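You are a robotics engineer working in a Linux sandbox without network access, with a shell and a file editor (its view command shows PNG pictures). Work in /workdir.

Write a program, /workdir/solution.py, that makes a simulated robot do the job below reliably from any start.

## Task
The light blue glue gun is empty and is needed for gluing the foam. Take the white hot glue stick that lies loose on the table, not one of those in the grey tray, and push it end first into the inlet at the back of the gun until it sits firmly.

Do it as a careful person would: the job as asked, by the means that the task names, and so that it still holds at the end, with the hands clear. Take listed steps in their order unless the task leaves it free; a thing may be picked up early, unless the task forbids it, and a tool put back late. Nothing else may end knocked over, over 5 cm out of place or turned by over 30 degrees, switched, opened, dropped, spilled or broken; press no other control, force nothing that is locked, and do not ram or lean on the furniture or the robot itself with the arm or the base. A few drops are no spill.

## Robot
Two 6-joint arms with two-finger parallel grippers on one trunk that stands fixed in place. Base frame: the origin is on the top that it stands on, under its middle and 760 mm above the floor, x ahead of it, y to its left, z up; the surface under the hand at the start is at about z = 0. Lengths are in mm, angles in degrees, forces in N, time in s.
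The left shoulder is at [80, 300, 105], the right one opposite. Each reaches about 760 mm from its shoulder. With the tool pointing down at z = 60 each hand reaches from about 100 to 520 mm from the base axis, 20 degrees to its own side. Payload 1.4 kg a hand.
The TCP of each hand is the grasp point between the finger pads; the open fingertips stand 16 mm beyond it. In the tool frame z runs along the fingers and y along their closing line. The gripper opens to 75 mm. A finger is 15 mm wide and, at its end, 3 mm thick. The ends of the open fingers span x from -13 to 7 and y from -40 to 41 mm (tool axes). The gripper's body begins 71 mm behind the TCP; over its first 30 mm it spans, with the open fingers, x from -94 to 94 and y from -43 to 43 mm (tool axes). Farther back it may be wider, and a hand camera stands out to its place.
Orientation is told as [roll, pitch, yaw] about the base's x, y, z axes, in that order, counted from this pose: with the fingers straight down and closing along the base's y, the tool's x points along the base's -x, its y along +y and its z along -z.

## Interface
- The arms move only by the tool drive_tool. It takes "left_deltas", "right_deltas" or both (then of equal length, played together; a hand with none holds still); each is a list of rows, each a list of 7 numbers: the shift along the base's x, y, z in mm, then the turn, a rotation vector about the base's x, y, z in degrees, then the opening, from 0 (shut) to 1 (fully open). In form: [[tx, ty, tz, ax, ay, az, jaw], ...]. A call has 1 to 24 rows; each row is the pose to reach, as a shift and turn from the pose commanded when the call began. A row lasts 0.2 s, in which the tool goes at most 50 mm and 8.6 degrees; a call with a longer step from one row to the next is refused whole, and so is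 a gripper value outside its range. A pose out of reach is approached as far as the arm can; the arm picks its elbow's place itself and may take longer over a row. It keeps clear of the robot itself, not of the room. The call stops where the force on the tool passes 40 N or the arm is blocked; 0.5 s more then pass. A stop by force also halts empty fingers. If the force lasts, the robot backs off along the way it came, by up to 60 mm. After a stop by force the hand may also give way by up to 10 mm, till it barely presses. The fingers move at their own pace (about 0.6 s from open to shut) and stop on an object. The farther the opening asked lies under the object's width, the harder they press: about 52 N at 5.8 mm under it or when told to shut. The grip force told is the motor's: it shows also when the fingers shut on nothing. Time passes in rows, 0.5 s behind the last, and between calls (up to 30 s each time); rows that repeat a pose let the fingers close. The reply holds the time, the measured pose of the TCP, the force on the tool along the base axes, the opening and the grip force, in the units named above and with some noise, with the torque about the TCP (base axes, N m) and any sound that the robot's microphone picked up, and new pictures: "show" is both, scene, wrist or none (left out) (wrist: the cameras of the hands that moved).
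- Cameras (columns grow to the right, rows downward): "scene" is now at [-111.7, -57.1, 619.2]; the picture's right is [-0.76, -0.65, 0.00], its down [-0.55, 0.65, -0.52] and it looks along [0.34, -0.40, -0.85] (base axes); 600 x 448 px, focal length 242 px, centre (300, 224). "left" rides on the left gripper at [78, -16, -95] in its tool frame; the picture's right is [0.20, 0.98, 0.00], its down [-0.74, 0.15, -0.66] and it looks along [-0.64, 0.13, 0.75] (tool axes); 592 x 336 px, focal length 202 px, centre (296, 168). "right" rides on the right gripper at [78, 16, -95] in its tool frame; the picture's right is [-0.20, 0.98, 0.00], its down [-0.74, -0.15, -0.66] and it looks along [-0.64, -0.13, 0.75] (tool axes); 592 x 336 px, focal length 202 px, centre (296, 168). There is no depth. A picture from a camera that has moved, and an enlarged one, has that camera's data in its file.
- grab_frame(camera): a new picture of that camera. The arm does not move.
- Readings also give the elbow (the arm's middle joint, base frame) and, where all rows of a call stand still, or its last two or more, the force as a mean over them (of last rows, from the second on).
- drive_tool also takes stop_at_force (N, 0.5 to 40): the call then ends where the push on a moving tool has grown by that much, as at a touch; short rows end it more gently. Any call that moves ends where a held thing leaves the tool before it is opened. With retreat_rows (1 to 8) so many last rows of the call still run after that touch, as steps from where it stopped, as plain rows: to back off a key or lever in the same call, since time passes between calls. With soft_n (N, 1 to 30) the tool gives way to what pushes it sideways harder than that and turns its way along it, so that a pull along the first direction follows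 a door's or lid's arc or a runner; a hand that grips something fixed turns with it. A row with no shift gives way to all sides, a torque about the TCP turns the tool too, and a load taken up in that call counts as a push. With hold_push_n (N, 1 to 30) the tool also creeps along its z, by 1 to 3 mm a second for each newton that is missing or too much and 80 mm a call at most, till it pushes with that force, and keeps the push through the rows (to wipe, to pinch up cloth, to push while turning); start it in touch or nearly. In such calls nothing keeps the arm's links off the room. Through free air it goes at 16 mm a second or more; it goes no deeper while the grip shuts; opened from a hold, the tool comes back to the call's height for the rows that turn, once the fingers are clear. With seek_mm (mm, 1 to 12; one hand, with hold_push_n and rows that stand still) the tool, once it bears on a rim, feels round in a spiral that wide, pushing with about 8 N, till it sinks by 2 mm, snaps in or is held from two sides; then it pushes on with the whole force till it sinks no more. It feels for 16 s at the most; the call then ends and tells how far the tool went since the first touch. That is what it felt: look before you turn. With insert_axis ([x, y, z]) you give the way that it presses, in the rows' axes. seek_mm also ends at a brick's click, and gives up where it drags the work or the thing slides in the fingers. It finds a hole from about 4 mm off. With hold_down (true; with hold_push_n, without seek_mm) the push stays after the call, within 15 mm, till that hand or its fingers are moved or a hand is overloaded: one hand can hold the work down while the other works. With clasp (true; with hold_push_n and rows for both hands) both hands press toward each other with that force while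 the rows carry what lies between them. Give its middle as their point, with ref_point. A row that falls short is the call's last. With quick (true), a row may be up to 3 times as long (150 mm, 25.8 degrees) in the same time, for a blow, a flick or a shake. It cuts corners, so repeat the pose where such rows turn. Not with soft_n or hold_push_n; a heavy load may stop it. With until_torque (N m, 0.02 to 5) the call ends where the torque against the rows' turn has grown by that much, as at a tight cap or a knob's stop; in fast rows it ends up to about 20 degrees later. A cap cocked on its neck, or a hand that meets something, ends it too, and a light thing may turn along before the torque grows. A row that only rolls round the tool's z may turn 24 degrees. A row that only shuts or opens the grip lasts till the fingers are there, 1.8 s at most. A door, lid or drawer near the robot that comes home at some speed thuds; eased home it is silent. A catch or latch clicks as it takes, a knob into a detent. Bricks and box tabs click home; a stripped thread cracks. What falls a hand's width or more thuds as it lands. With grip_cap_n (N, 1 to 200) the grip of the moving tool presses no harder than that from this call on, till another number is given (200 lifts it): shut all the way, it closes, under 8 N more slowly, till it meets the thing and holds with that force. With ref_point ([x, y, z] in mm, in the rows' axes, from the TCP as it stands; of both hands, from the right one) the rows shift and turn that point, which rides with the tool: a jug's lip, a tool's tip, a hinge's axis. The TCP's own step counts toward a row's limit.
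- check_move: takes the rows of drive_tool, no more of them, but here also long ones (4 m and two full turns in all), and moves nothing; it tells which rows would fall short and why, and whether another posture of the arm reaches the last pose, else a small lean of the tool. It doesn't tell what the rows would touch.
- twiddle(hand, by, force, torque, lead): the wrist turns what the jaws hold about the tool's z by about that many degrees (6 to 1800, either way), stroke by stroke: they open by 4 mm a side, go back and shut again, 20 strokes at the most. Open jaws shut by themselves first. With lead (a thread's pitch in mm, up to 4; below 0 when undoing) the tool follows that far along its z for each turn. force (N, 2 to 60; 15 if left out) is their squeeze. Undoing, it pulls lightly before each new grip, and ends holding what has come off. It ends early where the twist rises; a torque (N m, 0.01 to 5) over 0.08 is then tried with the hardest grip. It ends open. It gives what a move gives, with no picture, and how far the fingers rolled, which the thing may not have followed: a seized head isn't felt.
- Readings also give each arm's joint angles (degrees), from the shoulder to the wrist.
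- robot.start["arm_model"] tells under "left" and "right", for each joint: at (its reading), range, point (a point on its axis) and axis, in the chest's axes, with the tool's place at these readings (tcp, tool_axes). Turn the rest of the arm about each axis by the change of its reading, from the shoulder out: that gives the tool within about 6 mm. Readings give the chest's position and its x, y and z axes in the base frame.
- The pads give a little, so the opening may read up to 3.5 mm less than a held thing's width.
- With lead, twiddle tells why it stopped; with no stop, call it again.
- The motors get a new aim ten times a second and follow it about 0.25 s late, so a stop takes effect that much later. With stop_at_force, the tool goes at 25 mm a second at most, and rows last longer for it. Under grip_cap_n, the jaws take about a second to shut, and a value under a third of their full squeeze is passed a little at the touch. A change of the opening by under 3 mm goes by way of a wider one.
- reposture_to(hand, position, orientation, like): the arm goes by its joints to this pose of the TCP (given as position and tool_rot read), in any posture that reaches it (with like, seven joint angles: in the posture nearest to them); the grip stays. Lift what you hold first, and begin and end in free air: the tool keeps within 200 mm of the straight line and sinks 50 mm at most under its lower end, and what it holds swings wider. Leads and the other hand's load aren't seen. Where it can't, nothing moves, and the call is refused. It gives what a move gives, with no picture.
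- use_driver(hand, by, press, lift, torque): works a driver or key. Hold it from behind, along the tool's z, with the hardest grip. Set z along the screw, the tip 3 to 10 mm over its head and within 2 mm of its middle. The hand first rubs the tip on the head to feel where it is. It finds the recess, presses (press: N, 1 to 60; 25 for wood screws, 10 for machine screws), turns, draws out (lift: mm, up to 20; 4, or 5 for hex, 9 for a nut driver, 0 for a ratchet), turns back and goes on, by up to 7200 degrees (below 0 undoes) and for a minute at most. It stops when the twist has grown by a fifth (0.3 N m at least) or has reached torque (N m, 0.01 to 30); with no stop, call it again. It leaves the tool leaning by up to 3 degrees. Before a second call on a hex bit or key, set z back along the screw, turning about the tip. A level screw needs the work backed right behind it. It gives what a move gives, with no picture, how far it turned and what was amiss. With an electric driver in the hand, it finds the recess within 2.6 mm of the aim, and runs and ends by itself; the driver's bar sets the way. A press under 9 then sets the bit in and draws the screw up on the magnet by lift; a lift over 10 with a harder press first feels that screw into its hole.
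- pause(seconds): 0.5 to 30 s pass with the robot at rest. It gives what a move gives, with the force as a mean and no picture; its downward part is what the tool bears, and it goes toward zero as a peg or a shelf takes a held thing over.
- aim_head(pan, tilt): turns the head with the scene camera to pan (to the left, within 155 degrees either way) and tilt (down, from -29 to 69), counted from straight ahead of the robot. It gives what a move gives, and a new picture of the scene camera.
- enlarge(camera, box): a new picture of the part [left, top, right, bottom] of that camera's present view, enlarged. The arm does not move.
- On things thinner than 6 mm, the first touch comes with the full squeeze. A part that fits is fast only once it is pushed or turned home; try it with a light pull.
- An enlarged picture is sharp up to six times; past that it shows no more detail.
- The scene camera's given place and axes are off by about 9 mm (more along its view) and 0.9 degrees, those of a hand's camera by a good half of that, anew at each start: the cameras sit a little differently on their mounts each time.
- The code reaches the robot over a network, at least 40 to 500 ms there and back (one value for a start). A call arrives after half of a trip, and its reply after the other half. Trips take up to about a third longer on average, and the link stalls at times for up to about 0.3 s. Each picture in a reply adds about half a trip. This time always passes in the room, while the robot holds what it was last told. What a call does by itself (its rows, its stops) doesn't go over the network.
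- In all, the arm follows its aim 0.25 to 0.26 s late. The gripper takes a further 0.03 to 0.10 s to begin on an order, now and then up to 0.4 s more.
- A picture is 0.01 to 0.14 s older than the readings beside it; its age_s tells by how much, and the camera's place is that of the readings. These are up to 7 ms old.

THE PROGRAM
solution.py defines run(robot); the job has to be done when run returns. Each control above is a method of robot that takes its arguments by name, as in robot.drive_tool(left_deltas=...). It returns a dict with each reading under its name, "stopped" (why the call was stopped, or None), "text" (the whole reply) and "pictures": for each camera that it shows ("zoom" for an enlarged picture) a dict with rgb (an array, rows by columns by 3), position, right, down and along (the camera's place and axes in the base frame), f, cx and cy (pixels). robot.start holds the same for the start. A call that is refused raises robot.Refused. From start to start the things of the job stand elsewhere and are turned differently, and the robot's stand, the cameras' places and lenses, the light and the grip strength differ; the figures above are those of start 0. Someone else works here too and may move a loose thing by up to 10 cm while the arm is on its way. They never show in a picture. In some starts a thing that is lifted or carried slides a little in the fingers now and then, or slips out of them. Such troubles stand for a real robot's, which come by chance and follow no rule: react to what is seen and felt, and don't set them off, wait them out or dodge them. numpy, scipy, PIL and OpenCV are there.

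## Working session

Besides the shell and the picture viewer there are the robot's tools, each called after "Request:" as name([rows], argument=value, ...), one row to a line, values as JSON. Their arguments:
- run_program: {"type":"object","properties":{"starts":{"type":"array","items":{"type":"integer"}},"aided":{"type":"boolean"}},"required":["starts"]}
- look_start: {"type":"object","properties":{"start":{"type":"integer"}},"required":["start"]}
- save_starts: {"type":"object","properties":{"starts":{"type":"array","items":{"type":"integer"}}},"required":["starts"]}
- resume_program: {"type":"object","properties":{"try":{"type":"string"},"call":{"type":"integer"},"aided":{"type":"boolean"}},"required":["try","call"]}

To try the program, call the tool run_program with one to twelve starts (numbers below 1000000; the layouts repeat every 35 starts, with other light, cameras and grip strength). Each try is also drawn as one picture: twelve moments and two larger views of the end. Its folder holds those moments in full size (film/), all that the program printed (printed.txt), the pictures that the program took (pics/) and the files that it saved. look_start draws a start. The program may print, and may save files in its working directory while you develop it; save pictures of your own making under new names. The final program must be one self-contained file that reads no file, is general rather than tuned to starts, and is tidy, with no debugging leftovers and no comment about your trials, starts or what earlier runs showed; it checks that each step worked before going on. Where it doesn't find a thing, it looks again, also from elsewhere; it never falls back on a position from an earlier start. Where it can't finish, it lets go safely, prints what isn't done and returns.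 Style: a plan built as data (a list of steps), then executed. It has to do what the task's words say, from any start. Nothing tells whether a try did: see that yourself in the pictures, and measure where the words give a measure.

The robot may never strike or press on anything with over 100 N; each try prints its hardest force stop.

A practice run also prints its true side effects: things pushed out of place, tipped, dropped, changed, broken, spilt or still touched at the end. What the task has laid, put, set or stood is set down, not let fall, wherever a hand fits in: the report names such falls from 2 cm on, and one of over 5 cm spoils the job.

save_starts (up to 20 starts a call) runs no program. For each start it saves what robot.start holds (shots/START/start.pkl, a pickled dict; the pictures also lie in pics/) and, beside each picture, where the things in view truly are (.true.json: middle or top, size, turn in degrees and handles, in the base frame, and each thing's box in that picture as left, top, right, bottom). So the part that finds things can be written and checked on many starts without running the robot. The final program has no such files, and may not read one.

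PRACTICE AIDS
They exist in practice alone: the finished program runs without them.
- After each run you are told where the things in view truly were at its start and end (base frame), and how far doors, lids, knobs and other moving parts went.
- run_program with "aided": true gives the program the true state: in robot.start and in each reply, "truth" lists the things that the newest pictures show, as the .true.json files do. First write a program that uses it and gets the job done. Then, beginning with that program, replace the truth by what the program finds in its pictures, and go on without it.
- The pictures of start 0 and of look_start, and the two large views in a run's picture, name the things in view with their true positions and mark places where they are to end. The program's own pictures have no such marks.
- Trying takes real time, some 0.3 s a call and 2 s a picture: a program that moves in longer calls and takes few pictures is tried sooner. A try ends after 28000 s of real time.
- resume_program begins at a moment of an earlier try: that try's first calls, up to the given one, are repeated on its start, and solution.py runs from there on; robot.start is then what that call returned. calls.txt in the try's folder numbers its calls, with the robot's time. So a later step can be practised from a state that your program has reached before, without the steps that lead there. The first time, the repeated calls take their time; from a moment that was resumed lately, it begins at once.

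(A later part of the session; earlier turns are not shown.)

```bash
cd /workdir && cat main.py
```

```text
from plan import *
# ---------------------------------------------------------------- the robot
OPEN, PICK_GAP, HOLD_GAP, PUSH_GAP = 75.0, 22.0, 55.0, 30.0
GUN_MIDDLE = np.array([5, 0, -15.0])
GUN_CORNERS = np.array([(0, 0, 0), (40, 0, 22), (100, 0, 0), (7, 0, -95.0)])
ENTERED = 7.0  # the tip cannot be this far beyond the inlet's face unless it is in the bore
PUSH_TRAVEL, PUSH_FORCE, MOST_FORCE = 36.0, 23.0, 33.0
HEAD_AIMS = [(-23, 55), (-55, 62), (20, 58)]
LOOKOUTS = [np.array([swing, -10, 85, 70, 0, 0.0]) for swing in (40, 0, -30)]
IN_HAND, IN_GUN = ('held', 'askew'), ('started', 'unchecked', 'seated')  # states of the stick, besides 'lying'
SEARCH = [(0, 0), (0, 0), (1, 0), (0, -1), (-1, 0), (0, 1)]  # aims at the inlet, try by try
TABLE_PARTS = np.array([(290, -190, 0), (290, 200, 0)], float)


class Setback(Exception):
    """A step did not work: the hands withdraw and the plan is taken up again."""


def paced(poses, step):
    """Poses along a path, from its first pose on, no more than one row apart."""
    positions, turns = np.array([p[0] for p in poses]), Rot.from_matrix([p[1] for p in poses])
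    effort = np.maximum(np.linalg.norm(np.diff(positions, axis=0), axis=1) / step,
                        np.degrees((turns[1:] * turns[:-1].inv()).magnitude()) / 6.5)
    marks = np.append(0, np.cumsum(effort + 1e-6))
    at = np.linspace(0, marks[-1], int(marks[-1]) + 2)
    return list(zip(np.stack([np.interp(at, marks, p) for p in positions.T], 1), Slerp(marks, turns)(at).as_matrix()))


class Arm:
    """One arm. Its poses are the readings plus the drift and skew that its camera has shown."""

    def __init__(self, job, side):
        self.job, self.side = job, side
        self.drift, self.skew = np.zeros(3), np.eye(3)
        self.jaw = OPEN
        self.stick = None  # tip and way of the held stick, in the tool frame
        self.sighting = None  # a line in the tool frame on which the hand's camera last saw that stick
        self.way_out = None  # the pose to go straight back to from close work
        self.lens = posed_in(self.read(), job.reading['pictures'][side])
        self.mount = np.zeros(3)

    def told(self, name):
        return np.array(self.job.reading[f'{self.side}_{name}'], float)

    def read(self):
        axes = Rot.from_euler('xyz', self.told('tool_rot'), degrees=True).as_matrix()
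        return self.told('position'), axes @ np.diag([-1.0, 1.0, -1.0])

    def pose(self):
        position, axes = self.read()
        return position + self.drift, self.skew @ axes

    def as_read(self, pose):
        return pose[0] - self.drift, self.skew.T @ pose[1]

    def gap(self):
        return float(self.told('finger_gap'))

    def load(self):
        return NOTHING if self.stick is None else stick_balls(*self.stick)

    def balls(self):
        return arm_balls(self.side, inverse(self.side, *self.pose())[0], self.gap(), self.load())

    def eye(self):
        return place(self.pose(), CAMERA_AT[self.side])

    def posed(self, pic):
        """A picture of this hand's camera, placed as well as is known."""
        pic = posed_in(self.read(), pic)
        return posed_by(self.pose(), {**pic, 'position': pic['position'] + self.mount})

    def correct(self, seen, real):
        """Takes up the error that makes this hand's camera see a pose other than the real one."""
        position = place(real, within(seen, self.pose()[0]))
        self.drift, self.skew = position - self.read()[0], real[1] @ seen[1].T @ self.skew

    def follow(self, poses, step=35, **options):
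        """Drives through poses, given as readings; tells whether it got through with no stop."""
        path = paced([self.read(), *poses], step)
        for k in range(0, len(path) - 1, 22):
            (origin, axes), part = path[k], path[k + 1:k + 23]
            rows = [[*map(float, (*(p - origin), *turn_between(axes, a))), self.jaw / OPEN] for p, a in part]
            if self.job.call('drive_tool', **{self.side + '_deltas': rows + rows[-1:]}, **options)['stopped']:
                return False
            if np.linalg.norm(self.read()[0] - part[-1][0]) > 40:
                return False
        return True

    def move(self, pose, step=35, **options):
        return self.follow([self.as_read(pose)], step, **options)

    def reach(self, pose, step=20, within_mm=1.5, tries=3):
        """Goes straight to a pose, and again while the readings fall short of it."""
        for _ in range(tries):
            if not self.move(pose, step):
                raise Setback(f'the {self.side} hand met something')
            if np.linalg.norm(self.pose()[0] - pose[0]) < within_mm:
                return
        if np.linalg.norm(self.pose()[0] - pose[0]) > 10:
            raise Setback(f'the {self.side} hand fell short')

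    def swing(self, goal):
        """Goes to joint angles by a way that is clear of the gun and the other arm."""
        for _ in range(3):
            start = inverse(self.side, *self.read())[0]
            if np.abs(start - goal).max() < 3:
                return
            things = self.job.things(self.side) - [*self.drift, 0]
            path = find_way(self.side, start, goal, max(self.gap(), self.jaw), things, self.load())
            if path is None:
                break
            self.follow(zip(*forward(self.side, path)[:2]))
            if self.job.reading['stopped']:
                break
        if np.abs(inverse(self.side, *self.read())[0] - goal).max() > 8:
            raise Setback(f'the {self.side} arm found no free way')

    def head_for(self, pose):
        self.swing(np.clip(inverse(self.side, *self.as_read(pose))[0], LOWEST + 2, HIGHEST - 2))

    def travel(self, pose):
        self.head_for(pose)
        self.reach(pose, within_mm=3, tries=2)

    def grip(self, jaw, shift=(0, 0, 0), **options):
        self.jaw = jaw
        rows = [[*map(float, shift), 0, 0, 0, jaw / OPEN]] * 4
        self.job.call('drive_tool', **{self.side + '_deltas': rows}, **options)
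        return self.gap()

    def withdraw(self):
        """Backs out of close work, letting go of all but a carried stick."""
        if self.way_out is not None:
            if self.stick is None and self.jaw < PICK_GAP:
                self.grip(self.gap() + 22)
            self.move(self.way_out, step=15)
            self.way_out = None

    def park(self):
        self.withdraw()
        self.swing(PARKED)
        self.drift, self.skew = np.zeros(3), np.eye(3)


class Job:
    """The robot and what is known of gun and stick."""

    def __init__(self, robot):
        self.robot, self.reading = robot, robot.start
        self.head = robot.start['pictures']['scene']
        self.gains = {camera: colour_gains(pic) for camera, pic in robot.start['pictures'].items()}
        self.arms = {side: Arm(self, side) for side in BASE}
        self.gun = None
        self.stick_is = 'lying'
        self.ends = self.table = None  # the lying stick, and a picture of the table about it
        self.pinch = None  # the readings with which the stick was picked up
        self.feeder = self.holder = self.pusher = None
        self.witness = None  # the camera that watches the inlet besides the feeding hand's own
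        self.poor_eyes, self.tried = [], []
        self.depth, self.feeds, self.pushes = 0.0, 0, 0

    def call(self, control, **arguments):
        reply = getattr(self.robot, control)(**arguments)
        if 'left_position' in reply:
            self.reading = reply
        return reply

    def picture(self, camera, reply):
        """The picture in a reply, with its colours evened and its camera placed as well as is known."""
        pic = reply['pictures'].get('zoom') or reply['pictures'][camera]
        pic = {**pic, 'rgb': np.minimum(pic['rgb'] * self.gains[camera], 255).astype(np.uint8)}
        return self.arms[camera].posed(pic) if camera in self.arms else pic

    def things(self, side):
        """Spheres for all that this arm has to keep clear of."""
        other = self.arms[OTHER[side]]
        found = [both_ways(other.balls(), self.arms[side].drift - other.drift)]
        if self.gun is not None:
            found.append(balls_at(self.gun, np.vstack([GUN_BODY, GUN_PARTS])))
        if self.stick_is in IN_GUN:
            found.append(balls_at(self.gun, stick_balls(self.depth * X, X)))
        return np.vstack(found)

    def look(self, camera, point, radius):
        """An enlarged picture of what lies about a point."""
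        arm = self.arms.get(camera)
        whole = arm.posed(posed_by(arm.read(), arm.lens)) if arm else self.head
        size = np.array(whole['rgb'].shape[1::-1])
        half = size * min(0.5, radius * scale_at(whole, point) / size[1])
        centre = np.clip(project(whole, point), half, size - half)
        box = [int(v) for v in (*(centre - half), *(centre + half))]
        return self.picture(camera, self.call('enlarge', camera=camera, box=box))

    def lookouts(self):
        """Whole pictures of the table from one place after another: (camera, picture)."""
        for pan, tilt in HEAD_AIMS:
            self.head = self.picture('scene', self.call('aim_head', pan=pan, tilt=tilt))
            yield 'scene', self.head
        for side, arm in self.arms.items():
            for q in LOOKOUTS:
                arm.swing(q * [-np.sign(BASE[side][1]), 1, 1, 1, 1, 1])
                yield side, self.picture(side, self.call('grab_frame', camera=side))
            arm.park()

    def sight_gun(self, camera, reach, still=False):
        """A picture of the gun, posed in the gun's own frame; None if the gun is not made out.

        What a camera sees that has stood still sets the gun's place; what a moved hand sees sets that arm's error."""
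        pic = self.look(camera, place(self.gun, GUN_MIDDLE), 95 + 0.7 * reach)
        share, seen = refine_gun(pic, self.gun, reach)
        if share < 0.55:
            return None
        if camera in self.arms and not still:
            self.arms[camera].correct(seen, self.gun)
        else:
            self.gun = standing(on_plane(pic, project(pic, seen[0]), INLET_HEIGHT), heading_of(seen[1][:, 0]))
        return posed_in(seen, pic)

    def backdrop(self, eyes, points):
        """How much of what lies behind the points, as seen from each eye, is not bare wood."""
        way = points - eyes[:, None]
        behind = points - way * points[:, 2:] / np.minimum(way[..., 2:], -1)
        return np.maximum(clutter(self.head, behind)[0], ~inside(self.head, project(self.head, behind))).mean(-1)

    def viewpoints(self, arm, points):
        """Poses for this hand to look at points from; those near a view that has failed cost more."""
        views = viewpoints(arm.side, arm.lens, points, max(arm.jaw, 8), arm.load())
        if not len(views.cost):
            raise Setback(f'the {arm.side} hand cannot look there')
        return views._replace(cost=views.cost + self.failed_from(views.eyes))

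    def failed_from(self, eyes):
        return sum(3 * short_of(np.linalg.norm(eyes - eye, axis=-1) + 20, 150) for eye in self.poor_eyes)

    def best_view(self, arm, points, wish):
        """A pose that shows points to a hand's camera; wish(viewpoints) adds the caller's cost."""
        views = self.viewpoints(arm, points)
        best = np.argmin(views.cost + obstructed(views, points, self.things(arm.side)) + wish(views))
        return views.position[best], views.axes[best]

    def view_like(self, arm, points, work, wish):
        """A view of points from a posture like that of the hand's work, where the arm's error is much the same."""
        wanted = inverse(arm.side, *work)[0]
        return self.best_view(arm, points, lambda views: wish(views.eyes) + views.eyes[:, 2] / 800
                              + (((views.q - wanted) / [50, 50, 50, 70, 80, 140]) ** 2).sum(-1))

    @contextmanager
    def trying(self, arm, view):
        """Marks a view as poor unless what is done with it works."""
        self.poor_eyes.append(place(view, CAMERA_AT[arm.side]))
        yield
        self.poor_eyes.pop()

    def face_gun(self, arm, view):
        """Takes a hand to a view of the gun, and there again if the gun shows the arm to be far off; gives the picture."""
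        with self.trying(arm, view):
            for reach in (55, 20):
                arm.head_for(view)
                pic = self.sight_gun(arm.side, reach)
                if pic is None:
                    raise Setback('the gun is not where it was')
                if np.linalg.norm(arm.eye() - place(view, CAMERA_AT[arm.side])) < 25:
                    break
        return pic

    def take_bearings(self, arm, work):
        self.face_gun(arm, self.view_like(arm, place(self.gun, GUN_CORNERS), work, lambda eyes: -0.7 * self.sideways(eyes)))

    def close_in(self, arm, pose, back):
        """Comes up to a pose at the gun along the fingers, with a last look for the arm's error across the view."""
        arm.travel(shifted(pose, -back * Z))
        arm.way_out = arm.pose()
        share, seen = refine_gun(self.look(arm.side, place(self.gun, GUN_MIDDLE), 110), self.gun, 20)
        if share > 0.5:
            error, ray = pose[0] - place(seen, within(self.gun, pose[0])), unit(pose[0] - arm.eye())
            arm.drift = arm.drift + error - ray * (error @ ray)
        arm.reach(shifted(pose, -back / 2 * Z))
        arm.reach(pose, step=10)

    def sideways(self, eyes):
        """How much of the gun's side is seen from there, from 0 to 1; the side shows its pose best."""
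        return np.minimum(1, np.abs(unit(within(self.gun, eyes) - GUN_MIDDLE)[..., 1]) / 0.6)

    def not_seen(self, camera, why):
        self.poor_eyes.append(self.arms[camera].eye() if camera in self.arms else self.head['position'])
        return Setback(why)


# ---------------------------------------------------------------- the steps
def clear_view(job):
    for arm in sorted(job.arms.values(), key=lambda arm: arm.gap()):
        arm.withdraw()
    upper, lower = sorted(job.arms.values(), key=lambda arm: -arm.pose()[0][2])
    with suppress(Setback):  # the other arm may be in its way
        upper.park()
    lower.park()
    upper.park()


def check_cameras(job):
    """Finds how each hand's camera sits on its mount, from the open fingertips against two backgrounds."""
    for side, arm in job.arms.items():
        if not arm.mount.any() and arm.gap() > OPEN - 2:
            rgb = np.maximum(arm.lens['rgb'], job.call('grab_frame', camera=side)['pictures'][side]['rgb'])
            score, eye = camera_by_fingers({**arm.lens, 'rgb': rgb}, arm.gap())
            if score > 0.45:
                arm.mount = eye - arm.lens['position']


def find_gun(job):
    for camera, whole in job.lookouts():
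        for near in gun_places(whole)[:4]:
            score, gun = fit_standing_gun(job.look(camera, near, 130), near)
            if score > 0.78:
                job.gun = gun
                if job.sight_gun(camera, 12) is not None:
                    return
< truncated lines 319-378 >
def pick_up(job):
    """Pinches the stick near its middle; the pose is chosen anew once the arm's error is known."""
    _, arm, ends, pose = choose_pick(job.arms.values(), job.ends, job.gun, job.table, job.tried)
    arm.jaw = PICK_GAP
    view = job.view_like(arm, ends, pose, lambda eyes: -2 * unit(eyes - pose[0])[:, 2])
    with job.trying(arm, view):
        arm.head_for(view)
        spot_stick(job, arm, ends)
    _, _, ends, (position, axes) = choose_pick([arm], ends, job.gun, job.table, job.tried)
    job.tried.append((arm.side, (position, axes)))
    arm.travel((position + 50 * Z, axes))
    arm.way_out = position + 50 * Z, axes
    centre_on_stick(job, arm, ends, 20, 8)
    arm.reach((position + 24 * Z, axes))
    centre_on_stick(job, arm, ends, 8, 4)
    arm.reach((position + 20 * Z, axes), within_mm=1)
    touch_table(arm, (position, axes))
    job.pinch = arm.read()
    arm.grip(0, -(2 + 12 * abs(axes[2, 1])) * Z)
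    way = unit((ends[0] - ends[1]) @ arm.pose()[1] * [1, 0, 1])
    out = (within((position, axes), ends[0]) - PICK_POINT) @ way
    arm.stick, arm.sighting = (PICK_POINT + out * way, way), PICK_POINT + np.outer([out, 12], way)
    job.feeder, job.stick_is, job.feeds, job.poor_eyes = arm, 'held', 0, []
    arm.withdraw()
    gauge_stick(job, 14)


def check_grip(job):
    if not 3.2 < job.feeder.gap() < 8:
        job.stick_is, job.feeder.stick = 'lying', None
        job.feeder.grip(PICK_GAP)
        raise Setback('the stick is not in the fingers')


def choose_feeding(job):
    """The feeding hand's roll about the gun's axis, and a view of the inlet from well apart: (roll, pose).

    The view is one of the other hand, or None for the head's."""
    arm, head = job.feeder, job.head['position']
    points = place(job.gun, np.vstack([np.outer([-75, -50, -25, -8], X), GUN_CORNERS]))
    views = job.viewpoints(job.arms[OTHER[arm.side]], points)
    eyes = np.vstack([head, views.eyes])
    along = unit(points[2] - eyes) @ job.gun[1][:, 0]
    cost = np.append(job.failed_from(head) - 0.5, views.cost) + job.backdrop(eyes, points[:4])
    cost += 0.6 * along ** 2 / (1.05 - along ** 2) + 3 * np.minimum(along, 0) ** 2
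    (feeding, filled), best = rate_feeding(arm, job.gun, *arm.stick, job.tried), []
    for k in np.nonzero(feeding < feeding.min() + 1.5)[0]:
        own_eye = place(along_bore(job.gun, *arm.stick, FEED_ROLLS[k], -8), CAMERA_AT[arm.side])
        apart = np.radians(angle_about_bore(job.gun, eyes) - angle_about_bore(job.gun, own_eye))
        things = np.vstack([both_ways(filled[k], -arm.drift), balls_at(job.gun, np.vstack([GUN_BODY, GUN_PARTS]))])
        each = cost + 1 / (np.sin(apart) ** 2 + 0.05)
        each += np.append(hidden(filled[k], head, points[2:]), obstructed(views, points[2:], things))
        best.append((each.min() + 1.5 * feeding[k], FEED_ROLLS[k], each.argmin()))
    _, roll, k = min(best)
    return roll, (views.position[k - 1], views.axes[k - 1]) if k else None


def held_line(job):
    """Tip and way of the held stick in the gun's frame, by the arm's readings."""
    tip, way = job.feeder.stick
    pose = job.feeder.pose()
    return within(job.gun, place(pose, tip)), pose[1] @ way @ job.gun[1]


def gauge_stick(job, slip):
    """Notes how the stick lies in the fingers, if the hand's camera shows that clearly; gives its picture."""
    check_grip(job)
    arm = job.feeder
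    tip, way = arm.stick
    ends = place(arm.pose(), [tip, PICK_POINT + 12 * way])
    pic = job.look(arm.side, ends[0], 55)
    line = stick_line(pic, ends, 4, 6, slip, sure=0.72)
    if line is not None:
        arm.sighting = within(arm.pose(), line)
        arm.stick = tip + way * ((arm.sighting[0] - tip) @ way), way
    if not 36 < (arm.stick[0] - PICK_POINT) @ way < 64:
        job.stick_is = 'askew'
        raise Setback('the stick is held too near an end')
    return pic


def sight_stick(job, reach, lean, own_reach=None):
    """Takes up the feeding arm's error by where the stick is seen at the gun; tells how large it was across the axis.

    With own_reach the hand is so near that its own camera sees the gun's back too."""
    arm, gap = job.feeder, -held_line(job)[0][0]
    own = gauge_stick(job, np.clip(gap - 6, 0, 10))
    pic = job.sight_gun(job.witness, 15, still=True)
    if pic is None:
        raise job.not_seen(job.witness, 'the gun is not where it was')
    tip, way = held_line(job)
    fingers = hand_balls(arm.side, 6)
    fingers[:, :3] = within(job.gun, place(arm.pose(), fingers[:, :3]))
    line = stick_line(pic, tip - np.outer([max(0, -gap), 90], way), reach, lean, 0 if own_reach else reach + 4, fingers)
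    if line is None:
        raise job.not_seen(job.witness, 'the stick was not seen at the inlet')
    sightings = [(pic['position'], line)]
    if own_reach:
        share, seen = refine_gun(own, job.gun, own_reach)
        if share < 0.55:
            raise Setback('the hand does not see the inlet')
        sightings.append((within(seen, own['position']), within(seen, place(arm.pose(), arm.sighting))))
    real_tip, real_way = crossing(sightings, tip, way, max(reach, own_reach or 0), lean / 2)
    arm.correct(*((place(job.gun, t), job.gun[1] @ turn_onto(X, w)) for t, w in ((tip, way), (real_tip, real_way))))
    return np.linalg.norm((real_tip - tip)[1:])


def aimed(job, x):
    """The feeding hand's pose that puts the stick on the gun's axis with its tip at x."""
    tip, way = job.feeder.stick
    axes = job.feeder.pose()[1]
    axes = turn_onto(axes @ way, job.gun[1][:, 0]) @ axes
    return place(job.gun, x * X) - axes @ tip, axes


def bring_stick(job):
    arm, job.feeds = job.feeder, job.feeds + 1
    if job.feeds > 3:
        job.stick_is = 'askew'
        raise Setback('it has to be taken anew')
    check_grip(job)
    job.take_bearings(arm, along_bore(job.gun, *arm.stick, choose_feeding(job)[0], -STANDOFF))
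    gauge_stick(job, 14)
    roll, view = choose_feeding(job)
    far = along_bore(job.gun, *arm.stick, roll, -STANDOFF)
    job.tried.append((arm.side, far))
    arm.travel(far)
    arm.way_out, job.witness = far, OTHER[arm.side] if view else 'scene'
    if view:
        job.face_gun(job.arms[job.witness], view)


def line_up(job):
    for looks, x in (((24, 12), -15), ((7, 6, 25), -10), ((5, 4, 8), -5)):
        sight_stick(job, *looks)
        job.feeder.reach(aimed(job, x), step=8, within_mm=1)


def creep(job, aim, goal, step):
    """Feeds the stick on, at an aim across the axis, till its tip is at goal or it is held up: (x, lag).

    The joints have play, and the gun slides if the stick meets the rim: so the steps at the rim are taken by sight."""
    arm, lag, waited = job.feeder, 0.0, 0
    tip = held_line(job)[0]
    for _ in range(30):
        waited = waited + 1 if -3 < tip[0] < 4 and np.hypot(*(tip[1:] - aim)) > 0.5 and waited < 3 else 0
        wanted = tip[0] + (0.2 if waited else min(step, goal + 1 - tip[0]))
        position, axes = arm.pose()
        if not arm.move((position + job.gun[1] @ ([wanted, *aim] - tip), axes), step=3):
            raise Setback('the feeding hand was stopped')
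        if tip[0] < ENTERED:
            sight_stick(job, 4, 3, 6)
        else:
            job.sight_gun(job.witness, 0, still=True)
        tip = held_line(job)[0]
        lag = max(0.0, lag + wanted - tip[0]) * (wanted > -1)
        if tip[0] > goal or lag > 3 + step:
            break
    return tip[0], lag


def feed_in(job):
    arm = job.feeder
    for aim in SEARCH:
        sight_stick(job, 5, 4, 8)
        if creep(job, aim, ENTERED, 1.5)[0] > ENTERED:
            break
        for _ in range(4):
            if held_line(job)[0][0] > -3:
                arm.move(aimed(job, -5), step=4)
    else:
        raise job.not_seen(job.witness, 'the stick did not enter the inlet')
    job.depth, lag = creep(job, held_line(job)[0][1:], FREE_DEPTH - 2, 4)
    if job.depth < 14:
        raise Setback('the stick jammed in the inlet')
    job.stick_is, arm.stick = 'started', None
    arm.way_out = shifted(arm.pose(), -45 * Z)
    arm.grip(PICK_GAP, -lag * job.gun[1][:, 0])
    arm.withdraw()


def take_hold(job):
    """One hand pinches the gun's barrel, the other the stick; each pose is chosen anew once the arm's error is known."""
    def team(holder, pusher, holds):
        return choose_team(holder, pusher, holds, job.gun, job.depth, job.tried)

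    arms, holds = list(job.arms.values()), holding_poses(job.gun)
    holder, pusher = job.holder, job.pusher = min(arms, arms[::-1], key=lambda pair: team(*pair, holds)[0])
    holder.jaw, pusher.jaw = HOLD_GAP, PUSH_GAP
    job.take_bearings(holder, team(holder, pusher, holds)[1])
    _, hold, push = team(holder, pusher, holds)
    job.tried.append((holder.side, hold))
    job.close_in(holder, hold, 60)
    if not 22 < holder.grip(0) < 30:
        raise Setback('the gun is not in the fingers')
    job.take_bearings(pusher, push)
    push = team(holder, pusher, [v[None] for v in hold])[2]
    job.tried.append((pusher.side, push))
    job.close_in(pusher, push, 48)
    if not 3.2 < pusher.grip(0) < 8:
        job.stick_is = 'unchecked'
        raise Setback('the stick is not in the fingers')


def push_home(job):
    """Pushes along the gun's axis, holding the hand's line and turn against the load, then eases off.

    The force counts from the first millimetres on, which take up the joints' friction."""
    arm, axis = job.pusher, job.gun[1][:, 0]
    start, held = arm.pose(), job.holder.pose()[0]
    shift, twist, friction = np.zeros(3), np.eye(3), None
    for _ in range(25):
        position, axes = arm.pose()
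        origin, force = start[0] + job.holder.pose()[0] - held, -arm.told('wrist_force')
        gone = (position - origin) @ axis
        friction = force @ axis if friction is None and gone > 2 else friction
        left = min(MOST_FORCE - np.linalg.norm(force), PUSH_FORCE + 4 * job.pushes - force @ axis + (friction or 0))
        if left < 0 or gone > PUSH_TRAVEL:
            break
        wanted = origin + (gone + np.clip(2 + left / 3, 3, 6)) * axis
        if not arm.move((wanted, start[1]), step=3):
            shift, twist = np.zeros(3), np.eye(3)
            break
        shift, twist = shift + wanted - position, start[1] @ axes.T @ twist
    position, axes = arm.pose()
    if shift.any():
        arm.move((position - shift + (SEATED_DEPTH - job.depth) * 0.7 * axis, twist.T @ axes), step=8)
    for _ in range(6):
        if -arm.told('wrist_force') @ axis > 6:
            arm.move((arm.pose()[0] - 6 * axis, arm.pose()[1]), step=6)
    arm.way_out = shifted(arm.pose(), -45 * Z)
    job.stick_is, job.pushes = 'unchecked', job.pushes + 1


def measure_depth(pic):
    """Whether a picture posed in the gun's frame shows the stick in the inlet, and how deep; None where it can't tell."""
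    score, line, _ = stick_sides(pic, -12 * X, -50 * X, 3, 6)
    if score < 0.55 or abs(unit(pic['position'] + 50 * X) @ X) > 0.72:
        return score >= 0.55, None
    tail, beyond = stick_end(pic, line[0], line[1] + 16 * unit(line[1] - line[0]), 14, 16)
    return True, STICK_LEN - 66 - beyond if tail > 0.42 else None


def side_views(job):
    """Pictures of gun and stick from one place after another: the head's, then those of the hands."""
    yield job.sight_gun('scene', 10)
    points = place(job.gun, np.vstack([np.outer([-70, -58, -40], X), GUN_CORNERS]))

    def wish(views):
        along = unit(points[1] - views.eyes) @ job.gun[1][:, 0]
        return 6 * along ** 2 - 3 * job.sideways(views.eyes) + 3 * job.backdrop(views.eyes, points[:3])

    for arm in 2 * list(job.arms.values()):
        pic = job.face_gun(arm, job.best_view(arm, points, wish))
        job.poor_eyes.append(arm.eye())
        arm.park()
        yield pic


def check_depth(job):
    """The stick is seated if it is seen at its full depth, or if harder pushes bring it no deeper."""
    found, job.poor_eyes = [], []
    for pic in side_views(job):
        found += [] if pic is None else [measure_depth(pic)]
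        if found and found[-1][1] is not None:
            break
    if not found:
        raise Setback('the gun is not where it was')
    if not any(seen for seen, _ in found):
        job.stick_is, job.pushes = 'lying', 0
        raise Setback('the stick is not in the gun')
    depth = found[-1][1]
    job.depth = SEATED_DEPTH - 4 if depth is None else depth
    if not job.pushes or job.depth < SEATED_DEPTH - min(2.5 + job.pushes, 6):
        job.stick_is = 'started'
        raise Setback('it is not seen at its full depth')
    job.stick_is = 'seated'


def put_back(job):
    """Lays the held stick down where it was taken from."""
    check_grip(job)
    arm, (position, axes) = job.feeder, job.pinch
    arm.travel((position + 55 * Z, axes))
    touch_table(arm, (position - 8 * Z, axes))
    arm.stick, arm.way_out, job.stick_is = None, (position + 55 * Z, axes), 'lying'
    arm.park()


# ---------------------------------------------------------------- the plan
Step = namedtuple('Step', 'name act when')  # when: the states of the stick that call for the step
UNDONE = ('lying', 'held', 'askew', 'started', 'unchecked')
PLAN = [
    Step('clear the view', clear_view, UNDONE),
    Step('lay the stick down', put_back, ('askew',)),
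    Step('check the hand cameras', check_cameras, ('lying',)),
    Step('find the glue gun', find_gun, UNDONE),
    Step('check the stick in the gun', check_depth, ('unchecked',)),
    Step('find the loose stick', find_stick, ('lying',)),
    Step('pick the stick up', pick_up, ('lying',)),
    Step('bring the stick behind the inlet', bring_stick, ('held',)),
    Step('line it up with the inlet', line_up, ('held',)),
    Step('feed it in', feed_in, ('held',)),
    Step('let go of it', clear_view, ('started',)),
    Step('take hold of gun and stick', take_hold, ('started',)),
    Step('push the stick home', push_home, ('started',)),
    Step('let go of both', clear_view, ('unchecked',)),
    Step('find the gun again', find_gun, ('unchecked',)),
    Step('check that it sits firmly', check_depth, ('unchecked',)),
]
FINISH = [
    Step('clear the hands', clear_view, UNDONE),
    Step('lay the stick down', put_back, IN_HAND),
]
ROUNDS = 12


def execute(job, steps):
    """Runs the steps that the stick's state calls for, up to the first that fails."""
    for step in steps:
        try:
            if job.stick_is in step.when:
                step.act(job)
        except (Setback, job.robot.Refused) as trouble:
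            print(f'Could not {step.name}: {trouble}.')
            return


def run(robot):
    job = Job(robot)
    for _ in range(ROUNDS):
        execute(job, PLAN)
    for step in FINISH:
        execute(job, [step])
    if job.stick_is == 'seated':
        print('Done: the stick sits firmly in the gun.')
    elif job.stick_is in IN_GUN:
        print('Not done: the stick is in the inlet, but it was not seen pushed home.')
    else:
        print('Not done: the stick is not in the gun.')
```

```bash
cd /workdir && sed -n 315,382p main.py
```

```text
            if score > 0.78:
                job.gun = gun
                if job.sight_gun(camera, 12) is not None:
                    return
    raise Setback('the glue gun was not found')


def stick_places(job):
    """Things like a loose stick, as seen from one place after another: lists of (score, ends, picture of the table)."""
    for camera, whole in job.lookouts():
        for part in sorted(TABLE_PARTS, key=lambda part: np.linalg.norm(part - job.gun[0])):
            if inside(whole, project(whole, part)):
                table, found = job.look(camera, part, 300), []
                for _, middle, heading in stick_candidates(table, part, 330):
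                    ends = middle + np.outer([-0.5, 0.5], STICK_LEN * flat(heading))
                    found.append((*loose_stick_score(job.look(camera, middle, 90), ends, 10), table))
                    if found[-1][0] > 0.9:
                        break
                yield found


def find_stick(job):
    """Takes the likeliest thing as soon as it is a clear case, and a fair one if all the views show no better."""
    best = (0.0,)
    for found in stick_places(job):
        best = max([best, *found], key=lambda each: each[0])
        if best[0] > 0.7:
            break
    if best[0] < 0.5:
        raise Setback('no loose glue stick was found')
    _, job.ends, job.table = best


def spot_stick(job, arm, ends):
    """Takes up the arm's error, which may be large, by where its camera sees the lying stick from afar."""
    middle, way = ends.mean(0), unit(ends[0] - ends[1])
    pic = job.look(arm.side, middle, 125)
    for score, at, heading in stick_candidates(pic, middle, 125):
        seen = flat(heading) * np.sign(flat(heading) @ way)
        if score > 0.55 and np.linalg.norm(at - middle) < 65 and seen @ way > 0.96:
            _, tips, line, _ = lying_stick(pic, at + np.outer([0.5, -0.5], STICK_LEN * seen), 16)
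            at = line.mean(0) if tips.min() > 0.5 else at
            return arm.correct(lying_frame(at, at - seen), lying_frame(middle, ends[1]))
    raise Setback('the stick is not where it was')


def centre_on_stick(job, arm, ends, reach, lean):
    """Takes up the arm's error by what its camera sees of the lying stick from close by."""
    line = stick_line(job.look(arm.side, ends.mean(0), 60 + reach), ends, reach, lean, reach + 5, arm.balls()[:FINGER_BALLS])
    if line is None:
        raise Setback('the stick is not where it was')
    ray = line - arm.eye()
    arm.correct(lying_frame(*(line + ray * (STICK_R - line[:, 2:]) / ray[:, 2:])), lying_frame(*ends))


def touch_table(arm, pose):
    """Lowers the hand till it is stopped, and on till it no longer follows: friction alone can stop it early."""
    arm.move((pose[0] - 22 * Z, pose[1]), step=5, stop_at_force=6)
    for _ in range(8):
        position, axes = arm.pose()
        arm.move((position - 4 * Z, axes), step=4)
        if arm.pose()[0][2] > position[2] - 1.5 and position[2] < pose[0][2] + 16:
            return


def pick_up(job):
    """Pinches the stick near its middle; the pose is chosen anew once the arm's error is known."""
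    _, arm, ends, pose = choose_pick(job.arms.values(), job.ends, job.gun, job.table, job.tried)
```

```bash
cd /workdir && cat fine.py vis.py
```

```text
from gunfit import *
def rim_points(pic, pose, every=2.0):
    """Points along the gun's visible outline: in the gun's frame, in the picture, and the outward normals."""
    hulls, found = outline(pic, pose), []
    for k, part in enumerate(GUN_SHELL):
        uv = project(pic, pose[0] + part @ pose[1].T)
        ring = cv2.convexHull(uv.astype(np.float32), returnPoints=False)[:, 0]
        ring = np.append(ring, ring[0])
        run = np.append(0, np.cumsum(np.linalg.norm(np.diff(uv[ring], axis=0), axis=1)))
        at = np.arange(0, run[-1], every * scale_at(pic, pose[0]))
        i = np.searchsorted(run, at, 'right') - 1
        share = ((at - run[i]) / (run[i + 1] - run[i]))[:, None]
        points = part[ring[i]] * (1 - share) + part[ring[i + 1]] * share
        along = unit(uv[ring[i + 1]] - uv[ring[i]])
        here = project(pic, pose[0] + points @ pose[1].T)
        keep = inside(pic, here, 4) & (outline_distance([hulls[1 - k]], here) > 1.5 * scale_at(pic, pose[0]))
        found.append(np.hstack([points, here, along[:, ::-1] * [1, -1]])[keep])
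    found = np.vstack(found)
    return found[:, :3], found[:, 3:5], found[:, 5:]


def scale_at(pic, point):
    """Pixels to the millimetre at a point."""
    return pic['f'] / max((point - pic['position']) @ pic['along'], 30.0)


def peak(values):
    """Place of each row's maximum, to a fraction of a sample, and its height."""
    i = np.clip(values.argmax(1), 1, values.shape[1] - 2)
    a, b, c = (values[np.arange(len(i)), i + k] for k in (-1, 0, 1))
    return i + np.clip(0.5 * (a - c) / np.minimum(a - 2 * b + c, -1e-9), -1, 1), b


def moved(pose, x, about=(45, 0, -15)):
    axes = Rot.from_rotvec(x[3:], degrees=True).as_matrix() @ pose[1]
    return pose[0] + (pose[1] - axes) @ about + x[:3], axes


def shift_onto_gun(pic, pose, reach):
    """The pose shifted across the view to where its silhouette covers the most blue."""
    shrink = max(1, int(scale_at(pic, pose[0]) * 1.5))
    mask = gun_masks(pic)[1]
    h, w = np.array(mask.shape) // shrink
    blue = cv2.resize(mask[:h * shrink, :w * shrink].astype(np.float32), (w, h), interpolation=cv2.INTER_AREA) - 0.2
    pad = int(reach * scale_at(pic, pose[0]) / shrink) + 1
    match = cv2.matchTemplate(silhouette(pic, pose, shrink, pad).astype(np.float32), blue, cv2.TM_CCORR)
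    shift = (pad - np.array(cv2.minMaxLoc(match)[3])) * shrink / scale_at(pic, pose[0])
    return pose[0] + shift[0] * pic['right'] + shift[1] * pic['down'], pose[1]


def refine_gun(pic, pose, reach=40):
    """The gun's pose as this camera sees it, fitted to the edge of the blue: (share of the outline found, pose)."""
    start = shift_onto_gun(pic, pose, reach) if reach else pose
    blue, body = (mask.astype(np.float32) for mask in gun_masks(pic))
    rgb = cv2.GaussianBlur(pic['rgb'].astype(np.float32), (0, 0), 0.8)
    tint, x, share = rgb[..., 1] - rgb[..., 0], np.zeros(6), 0.0
    for span in (10, 7, 4, 2.5, 1.5, 1.5):
        points, uv, normal = rim_points(pic, moved(start, x))
        if len(points) < 20:
            return 0.0, pose
        px = scale_at(pic, start[0])
        gap = int(max(4, 2.0 * px))
        steps = np.arange(-int(2 * span * px) - gap - 2, int(2 * span * px) + gap + 3) / 2
        across = uv[:, None] + steps[None, :, None] * normal[:, None]
        fall = np.clip(-np.gradient(sample(tint, across), axis=1), 0, None)
        gain = fall[:, gap:-gap] * sample(body, across[:, :-2 * gap]) * (1 - sample(blue, across[:, 2 * gap:]))
        where, height = peak(gain * np.exp(-0.5 * (steps[gap:-gap] / (span * px)) ** 2))
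        ok = height > 0.4
        if ok.sum() < 15:
            return 0.0, pose
        edge = uv + (steps[gap] + where / 2)[:, None] * normal

        def misfit(x):
            origin, axes = moved(start, x)
            off = ((project(pic, origin + points[ok] @ axes.T) - edge[ok]) * normal[ok]).sum(1) / px
            return np.append(off / (0.15 * span), x / [10, 10, 10, 2.5, 2.5, 2.5] * 0.7)

        for _ in range(6):
            r = misfit(x)
            weight = np.append(1 / np.sqrt(1 + r[:-6] ** 2), [3.0] * 6)
            slope = np.stack([misfit(x + 0.01 * d) - r for d in np.eye(6)], 1) / 0.01
            x = x - np.linalg.lstsq(slope * weight[:, None], r * weight, rcond=None)[0]
        share = (np.abs(misfit(x)[:-6]) * 0.15 * span < max(0.5, 0.8 / px)).sum() / len(points)
    return float(share), moved(start, x)


def stick_sides(pic, a, b, reach, lean, balls=NOTHING):
    """The stick's long edges near the line from a to b, but for what spheres hide: (score, middles at a and b, width)."""
    length = np.linalg.norm(b - a)
    way = (b - a) / length
    side = unit(np.cross(way, a - pic['position']))
    cell = max(0.1, 0.5 / scale_at(pic, (a + b) / 2))
    s = np.arange(-length / 2, length / 2, 1.0)
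    points = (a + b) / 2 + s[:, None] * way
    s = s[inside(pic, project(pic, points), 4) & (view_past(balls, pic['position'], points) > 0)]
    if len(s) < 12:
        return 0.0, np.array([a, b]), 2 * STICK_R
    extra = STICK_R + 3 + length / 2 * np.tan(np.radians(lean))
    t = np.arange(-reach - extra, reach + extra, cell)
    uv = project(pic, (a + b) / 2 + s[:, None, None] * way + t[None, :, None] * side)
    strip = ndi.uniform_filter1d(sample(log_colour(pic, 0.7), uv), 3, axis=0)
    seen = inside(pic, uv, 2)
    blur = max(0.3, 1.2 / scale_at(pic, (a + b) / 2))
    slope = ndi.gaussian_filter1d(strip, blur / cell, axis=1, order=1) * blur / cell * 2.5
    rise = slope[..., 2] + (slope[..., 2] - slope[..., 0])
    edges = [np.tanh((np.maximum(k * rise, 0) + 0.4 * np.maximum(-k * rise, 0)) / 0.15) * seen for k in (1, -1)]
    pale = np.clip((strip.min(2) - np.log(60)) / 0.4, 0, 1)
    rows, best = np.arange(len(s))[:, None], (0.0,)
    half = np.arange(int(0.88 * STICK_R / cell), int(1.14 * STICK_R / cell) + 1)
    middles = np.nonzero(np.abs(t) <= reach)[0]
    for tilt in np.tan(np.radians(np.arange(-lean, lean + 0.01, 0.5))):
        cols = np.clip(np.arange(len(t)) + np.round(s * tilt / cell).astype(int)[:, None], 0, len(t) - 1)
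        low, high, light = (e[rows, cols].mean(0) for e in (*edges, pale))
        score = np.sqrt(low[middles[:, None] - half] * high[middles[:, None] + half]) * light[middles, None]
        i, j = np.unravel_index(score.argmax(), score.shape)
        if score[i, j] > best[0]:
            best = (float(score[i, j]), t[middles[i]], half[j] * cell, tilt)
    if not best[0]:
        return 0.0, np.array([a, b]), 2 * STICK_R
    fit, near = np.array(best[1:]), np.arange(-int(max(0.9, 2 * blur) / cell), int(max(0.9, 2 * blur) / cell) + 1)
    rows, terms = np.vstack([rows, rows]), np.array([(1, k, along) for k in (-1, 1) for along in s])
    for _ in range(2):
        cols = np.clip(np.round((terms @ fit - t[0]) / cell).astype(int)[:, None] + near, 0, len(t) - 1)
        where, height = peak(np.abs(rise[rows, cols]) * seen[rows, cols])
        at = t[cols[:, 0]] + where * cell
        for _ in range(5):
            weight = np.tanh(height / 0.15) / np.sqrt(1 + ((at - terms @ fit) / 0.2) ** 2) + 1e-3
            fit = np.linalg.lstsq(np.vstack([terms * weight[:, None], Y]), np.append(at * weight, STICK_R), rcond=None)[0]
    return best[0], np.array([a, b]) + np.outer(fit[0] + fit[2] * length * np.array([-0.5, 0.5]), side), 2 * fit[1]


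def stick_end(pic, body, end, short, long):
    """Where the stick ends, up to so much short of or beyond the expected end: (score, distance beyond it)."""
    way, view = unit(end - body), unit(end - pic['position'])
    side = unit(np.cross(way, view))
    stretch = 1 / max(0.4, np.linalg.norm(np.cross(way, view)))
    bulge = 0.85 * STICK_R * abs(way @ view) * stretch
    s, t = bulge + np.arange(-short - 9 * stretch, long + 9 * stretch, 0.25 * stretch), np.arange(-5.5, 5.6, 0.5)
    uv = project(pic, end + s[:, None, None] * way + t[None, :, None] * side)
    strip = sample(log_colour(pic, 0.7), uv)
    strip = 2 * strip[..., 2] - strip[..., 0]
    smooth = ndi.uniform_filter1d(strip, 5, axis=0)
    sides = np.tanh(np.minimum(np.abs(smooth[:, 2] - smooth[:, 6]), np.abs(smooth[:, -3] - smooth[:, -7])) / 0.12)
    across = np.tanh(np.abs(ndi.gaussian_filter1d(strip[:, 7:-7], 2, axis=0, order=1)) * 5 / 0.3).mean(1)
    before, after = (ndi.uniform_filter1d(np.roll(sides, k), 24) for k in (18, -18))
    score = (before - after + across) * (s - bulge >= -short) * (s - bulge <= long) * inside(pic, uv[:, 11], 6)
    return float(score.max() / 2), s[score.argmax()] - bulge


def stick_line(pic, ends, reach, lean, slip, balls=NOTHING, sure=0.5):
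    """The stick as it is seen near two ends, of which the first is its tip, give or take slip; None if it isn't."""
    inset = 2 + slip / 2
    score, line, width = stick_sides(pic, ends[0] - inset * unit(ends[0] - ends[1]), ends[1], reach, lean, balls)
    if score < sure or abs(width - 2 * STICK_R) > 1.6:
        return None
    way = unit(line[0] - line[1])
    tip = line[0] + inset * way
    score, beyond = stick_end(pic, line[1], tip, slip, slip) if slip else (0, 0)
    return np.array([tip + beyond * (score > sure) * way, line[1]])


def lying_stick(pic, ends, reach, lean=8):
    """Measures a stick that lies about between two ends: (score of its sides, of each end, the ends, the width)."""
    middle, way = ends.mean(0), unit(ends[1] - ends[0])
    score, line, width = stick_sides(pic, middle - 42 * way, middle + 42 * way, reach, lean)
    a, b = on_plane(pic, project(pic, line), middle[2])
    ends = (a + b) / 2 + np.outer([-0.5, 0.5], STICK_LEN * unit(b - a))
    found = [stick_end(pic, ends[1 - k], ends[k], reach + 8, reach + 8) for k in (0, 1)]
    scores, beyond = np.array(found).T
    return score, scores, ends + np.outer(beyond * [-1, 1], unit(b - a)), width


def loose_stick_score(pic, ends, reach, lean=8):
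    """How much the thing about between two ends is like a glue stick that lies on the bare table: (score, ends)."""
    sides, tips, ends, width = lying_stick(pic, ends, reach, lean)
    way, along = unit(ends[1] - ends[0]), np.linspace(*ends, 30)[2:-2]
    colour = sample(log_colour(pic), project(pic, along + np.outer([0, -8, 8], np.cross(Z, way))[:, None]))
    warm = np.median(colour[..., 0] - colour[..., 2], axis=1)
    bare = np.clip((warm[1:].max() - warm[0]) / 0.06 + 0.3, 0, 1) * np.clip((warm[1:].max() + 0.05) / 0.1, 0, 1)
    length = np.clip(1.6 - abs(np.linalg.norm(ends[1] - ends[0]) - STICK_LEN) / 12, 0.3, 1)
    thick = np.clip(2.2 - abs(width - 2 * STICK_R - 0.1) / 0.7, 0, 1)
    return float(sides * bare * length * thick * np.clip(0.4 + tips.mean(), 0, 1)), ends


def clutter(pic, points):
    """At points of the table: how little it looks like bare wood, and how dark it is, each from 0 to 1."""
    colour = log_colour(pic)
    warm, light = colour[..., 0] - colour[..., 2], colour[..., 0]
    wood = np.percentile(warm, 75)
    uv = project(pic, points)
    rows = uv.reshape(-1, uv.shape[-2], 2)
    other = np.clip((wood - sample(warm, rows)) / 0.1 - 1, 0, 1).reshape(uv.shape[:-1])
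    dark = np.clip((np.median(light[warm >= wood]) - sample(light, rows)) / 0.3 - 1.3, 0, 1).reshape(uv.shape[:-1])
    return other * inside(pic, uv), dark * inside(pic, uv)


def crossing(sightings, tip, way, reach, lean):
    """Tip and way of a stick, in the gun's frame, that best fit its sightings (eye, line) and what was expected.

    The last of the sightings tells where it ends."""
    planes = [(eye, unit(np.cross(*(line - eye))), back) for eye, line in sightings for back in (5, 40)]
    eye, line = sightings[-1]
    planes.append((eye, unit(np.cross(planes[-1][1], line[0] - eye)), 0))
    rows = [[*normal, *(-back * normal[1:])] for _, normal, back in planes]
    values = [(eye - tip + back * way) @ normal for eye, normal, back in planes]
    doubt = np.array([reach, reach, reach, np.radians(lean), np.radians(lean)])
    change = np.linalg.lstsq(np.vstack([rows, np.diag(0.25 / doubt)]), np.append(values, np.zeros(5)), rcond=None)[0]
    return tip + change[:3], unit(way + [0, *change[3:]])


FINGER_END = np.array([4.0, 2.4, 16.0])  # a finger's front corner, its y counted from the pad
FINGER_OUTLINES = ([(-22, 29), (-1.5, 0), (2, 0.5), (6.3, 10.7), (9, 32)], [(2, 35), (-2, 9), (-2, 1), (2, 0), (21, 29)])


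def camera_by_fingers(pic, gap):
    """Where a hand's camera really sits, from the open fingertips in a picture posed in the tool frame."""
    light = np.log(cv2.GaussianBlur(pic['rgb'].astype(np.float32).mean(2), (0, 0), 0.6) + 12)
    near = np.sign(pic['position'][1])
    corners = np.array([(FINGER_END + gap / 2 * Y) * [1, s, 1] for s in (-near, near)])
    expected = project(pic, corners)
    grid = np.stack(np.meshgrid(np.arange(-30, 30, 0.5), np.arange(-24, 24, 0.5)), -1)
    found = []
    for at, line in zip(expected, np.array(FINGER_OUTLINES)):
        score = 0
        for a, b in zip(line, line[1:]):
            out = 1.7 * unit((b - a)[::-1] * [1, -1])
            for point in np.linspace(a, b, int(np.linalg.norm(b - a) / 2) + 3)[1:-1]:
                there, here = (sample(light, at + grid + (point + k * out) * [near, 1]) for k in (1, -1))
                score = score + np.tanh((there - here) / 0.5) / (1 + point[1] / 30)
        tops = np.argwhere(score == ndi.maximum_filter(score, 9))
        found.append(sorted(((score[i, j], *(at + grid[i, j])) for i, j in tops), reverse=True)[:5])
    best = (0.0, pic['position'])
    for pair in ((a, b) for a in found[0] for b in found[1]):
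        across = np.eye(3) - np.einsum('ni,nj->nij', *[rays(pic, np.array(pair)[:, 1:])] * 2)
        eye = np.linalg.solve(across.sum(0), np.einsum('nij,nj->i', across, corners))
        miss = np.linalg.norm(np.einsum('nij,nj->ni', across, corners - eye))
        score = min(pair[0][0], pair[1][0]) / 28
        if miss < 3 and np.linalg.norm(eye - pic['position']) < 35 and score > best[0]:
            best = (score, eye)
    return best


def posed_in(pose, pic):
    """The picture with its camera's place and axes told in another frame."""
    return {**pic, 'position': within(pose, pic['position']), **{k: pic[k] @ pose[1] for k in ('right', 'down', 'along')}}


def posed_by(pose, pic):
    """The reverse of posed_in."""
    return {**pic, 'position': place(pose, pic['position']), **{k: pose[1] @ pic[k] for k in ('right', 'down', 'along')}}
from kin import *
STICK_LEN, STICK_R = 100.0, 3.5
NOTHING = np.zeros((0, 4))  # an empty set of spheres (x, y, z, radius)


def project(pic, points):
    d = np.asarray(points, float) - pic['position']
    z = np.maximum(d @ pic['along'], 1.0)
    return np.stack([pic['cx'] + pic['f'] * (d @ pic['right']) / z,
                     pic['cy'] + pic['f'] * (d @ pic['down']) / z], -1)


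def rays(pic, uv):
    uv = np.asarray(uv, float)
    return unit(pic['along'] + (uv[..., :1] - pic['cx']) / pic['f'] * pic['right']
                + (uv[..., 1:] - pic['cy']) / pic['f'] * pic['down'])


def on_plane(pic, uv, z):
    d = rays(pic, uv)
    return pic['position'] + d * (z - pic['position'][2]) / np.minimum(d[..., 2:], -1e-3)


def inside(pic, uv, border=1):
    h, w = pic['rgb'].shape[:2]
    return (uv >= border).all(-1) & (uv[..., 0] <= w - border) & (uv[..., 1] <= h - border)


def view_past(balls, eye, points):
    """For each line of sight from an eye to a point, how far it passes from the spheres."""
    way, length = unit(points - eye), np.linalg.norm(points - eye, axis=-1)
    d = balls[..., None, :, :3] - eye[..., None, :]
    along = np.clip((d * way[:, None]).sum(-1), 0, length[:, None])
    return (np.linalg.norm(d - along[..., None] * way[:, None], axis=-1) - balls[..., None, :, 3]).min(-1, initial=500)


def sample(img, uv):
    uv = (uv - 0.5).astype(np.float32)
    return cv2.remap(img, uv[..., 0], uv[..., 1], cv2.INTER_LINEAR, borderMode=cv2.BORDER_REPLICATE)


def log_colour(pic, blur=0.6):
    return np.log(cv2.GaussianBlur(pic['rgb'].astype(np.float32), (0, 0), blur) + 12)


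def colour_gains(pic):
    """Gains for red, green and blue that take away a strong cast, judged by the robot's dark grey parts in view."""
    colour = np.log(cv2.GaussianBlur(pic['rgb'].astype(np.float32), (0, 0), 1.5) + 1).reshape(-1, 3)
    dark = colour[np.argsort(colour.sum(1))][len(colour) // 33:len(colour) // 8]
    cast = np.median(dark - dark.mean(1, keepdims=True), 0) - [0.035, -0.015, -0.02]
    cast -= np.clip(cast, -0.025, 0.025)
    return np.exp(cast.max() - cast)


def stick_candidates(pic, centre, half, z=STICK_R, cell=1.5, most=6):
    """Pale bars of the stick's size on the table, best first: (score, middle, heading)."""
    img = log_colour(pic)
    n = int(half / cell)
    grid = np.arange(-n, n + 1) * cell
    steps = lambda mm: int(round(mm / cell))

    def patch(deg):
        pts = np.array([*centre[:2], z]) + grid[None, :, None] * flat(deg) + grid[:, None, None] * flat(deg + 90)
        uv = project(pic, pts)
        return pts, sample(img, uv), inside(pic, uv)

    _, top, seen = patch(0)
    warm = (top[..., 0] - top[..., 2])[seen]
    if warm.size < 100:
        return []
    wood = np.percentile(warm, 75)
    found = []
    for deg in range(0, 180, 3):
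        pts, top, seen = patch(deg)
        top = ndi.uniform_filter(top, (max(1, steps(3)), steps(5), 1))
        blue, warm = top[..., 2], top[..., 0] - top[..., 2]
        sides = lambda a, mm: (np.roll(a, steps(mm), 0), np.roll(a, -steps(mm), 0))
        core = np.minimum(*sides(blue, 1.5))
        ridge = np.clip((core - np.maximum(*sides(blue, 7))) / 0.12, -0.5, 1) * seen
        pale = np.clip((np.maximum(*sides(warm, 7.5)) - warm) / 0.08, 0, 1)
        ridge = np.where(ridge > 0, ridge * pale, ridge)
        woody = np.clip((warm - wood + 0.22) / 0.1, 0, 1)
        mean = lambda a, mm: ndi.uniform_filter1d(a, steps(mm), axis=1, mode='constant')
        tail = mean(np.maximum(ridge, 0), 15)
        beyond = np.roll(tail, steps(62), 1) + np.roll(tail, -steps(62), 1)
        score = mean(ridge, 96) * (0.6 + 0.2 * mean(sum(sides(woody, 9)), 110)) - 0.2 * beyond
        score[:, :steps(45)] = score[:, -steps(45):] = score[:steps(10)] = score[-steps(10):] = 0
        for i, j in zip(*np.nonzero((score > 0.3) & (score == ndi.maximum_filter(score, (5, 21))))):
            found.append((float(score[i, j] + 0.01 * (core[i, j] - blue[i - steps(7), j])), pts[i, j], float(deg)))
    best = []
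    for c in sorted(found, key=lambda c: -c[0]):
        if all(np.linalg.norm(c[1] - b[1]) > 40 for b in best):
            best.append(c)
    return best[:most]
```

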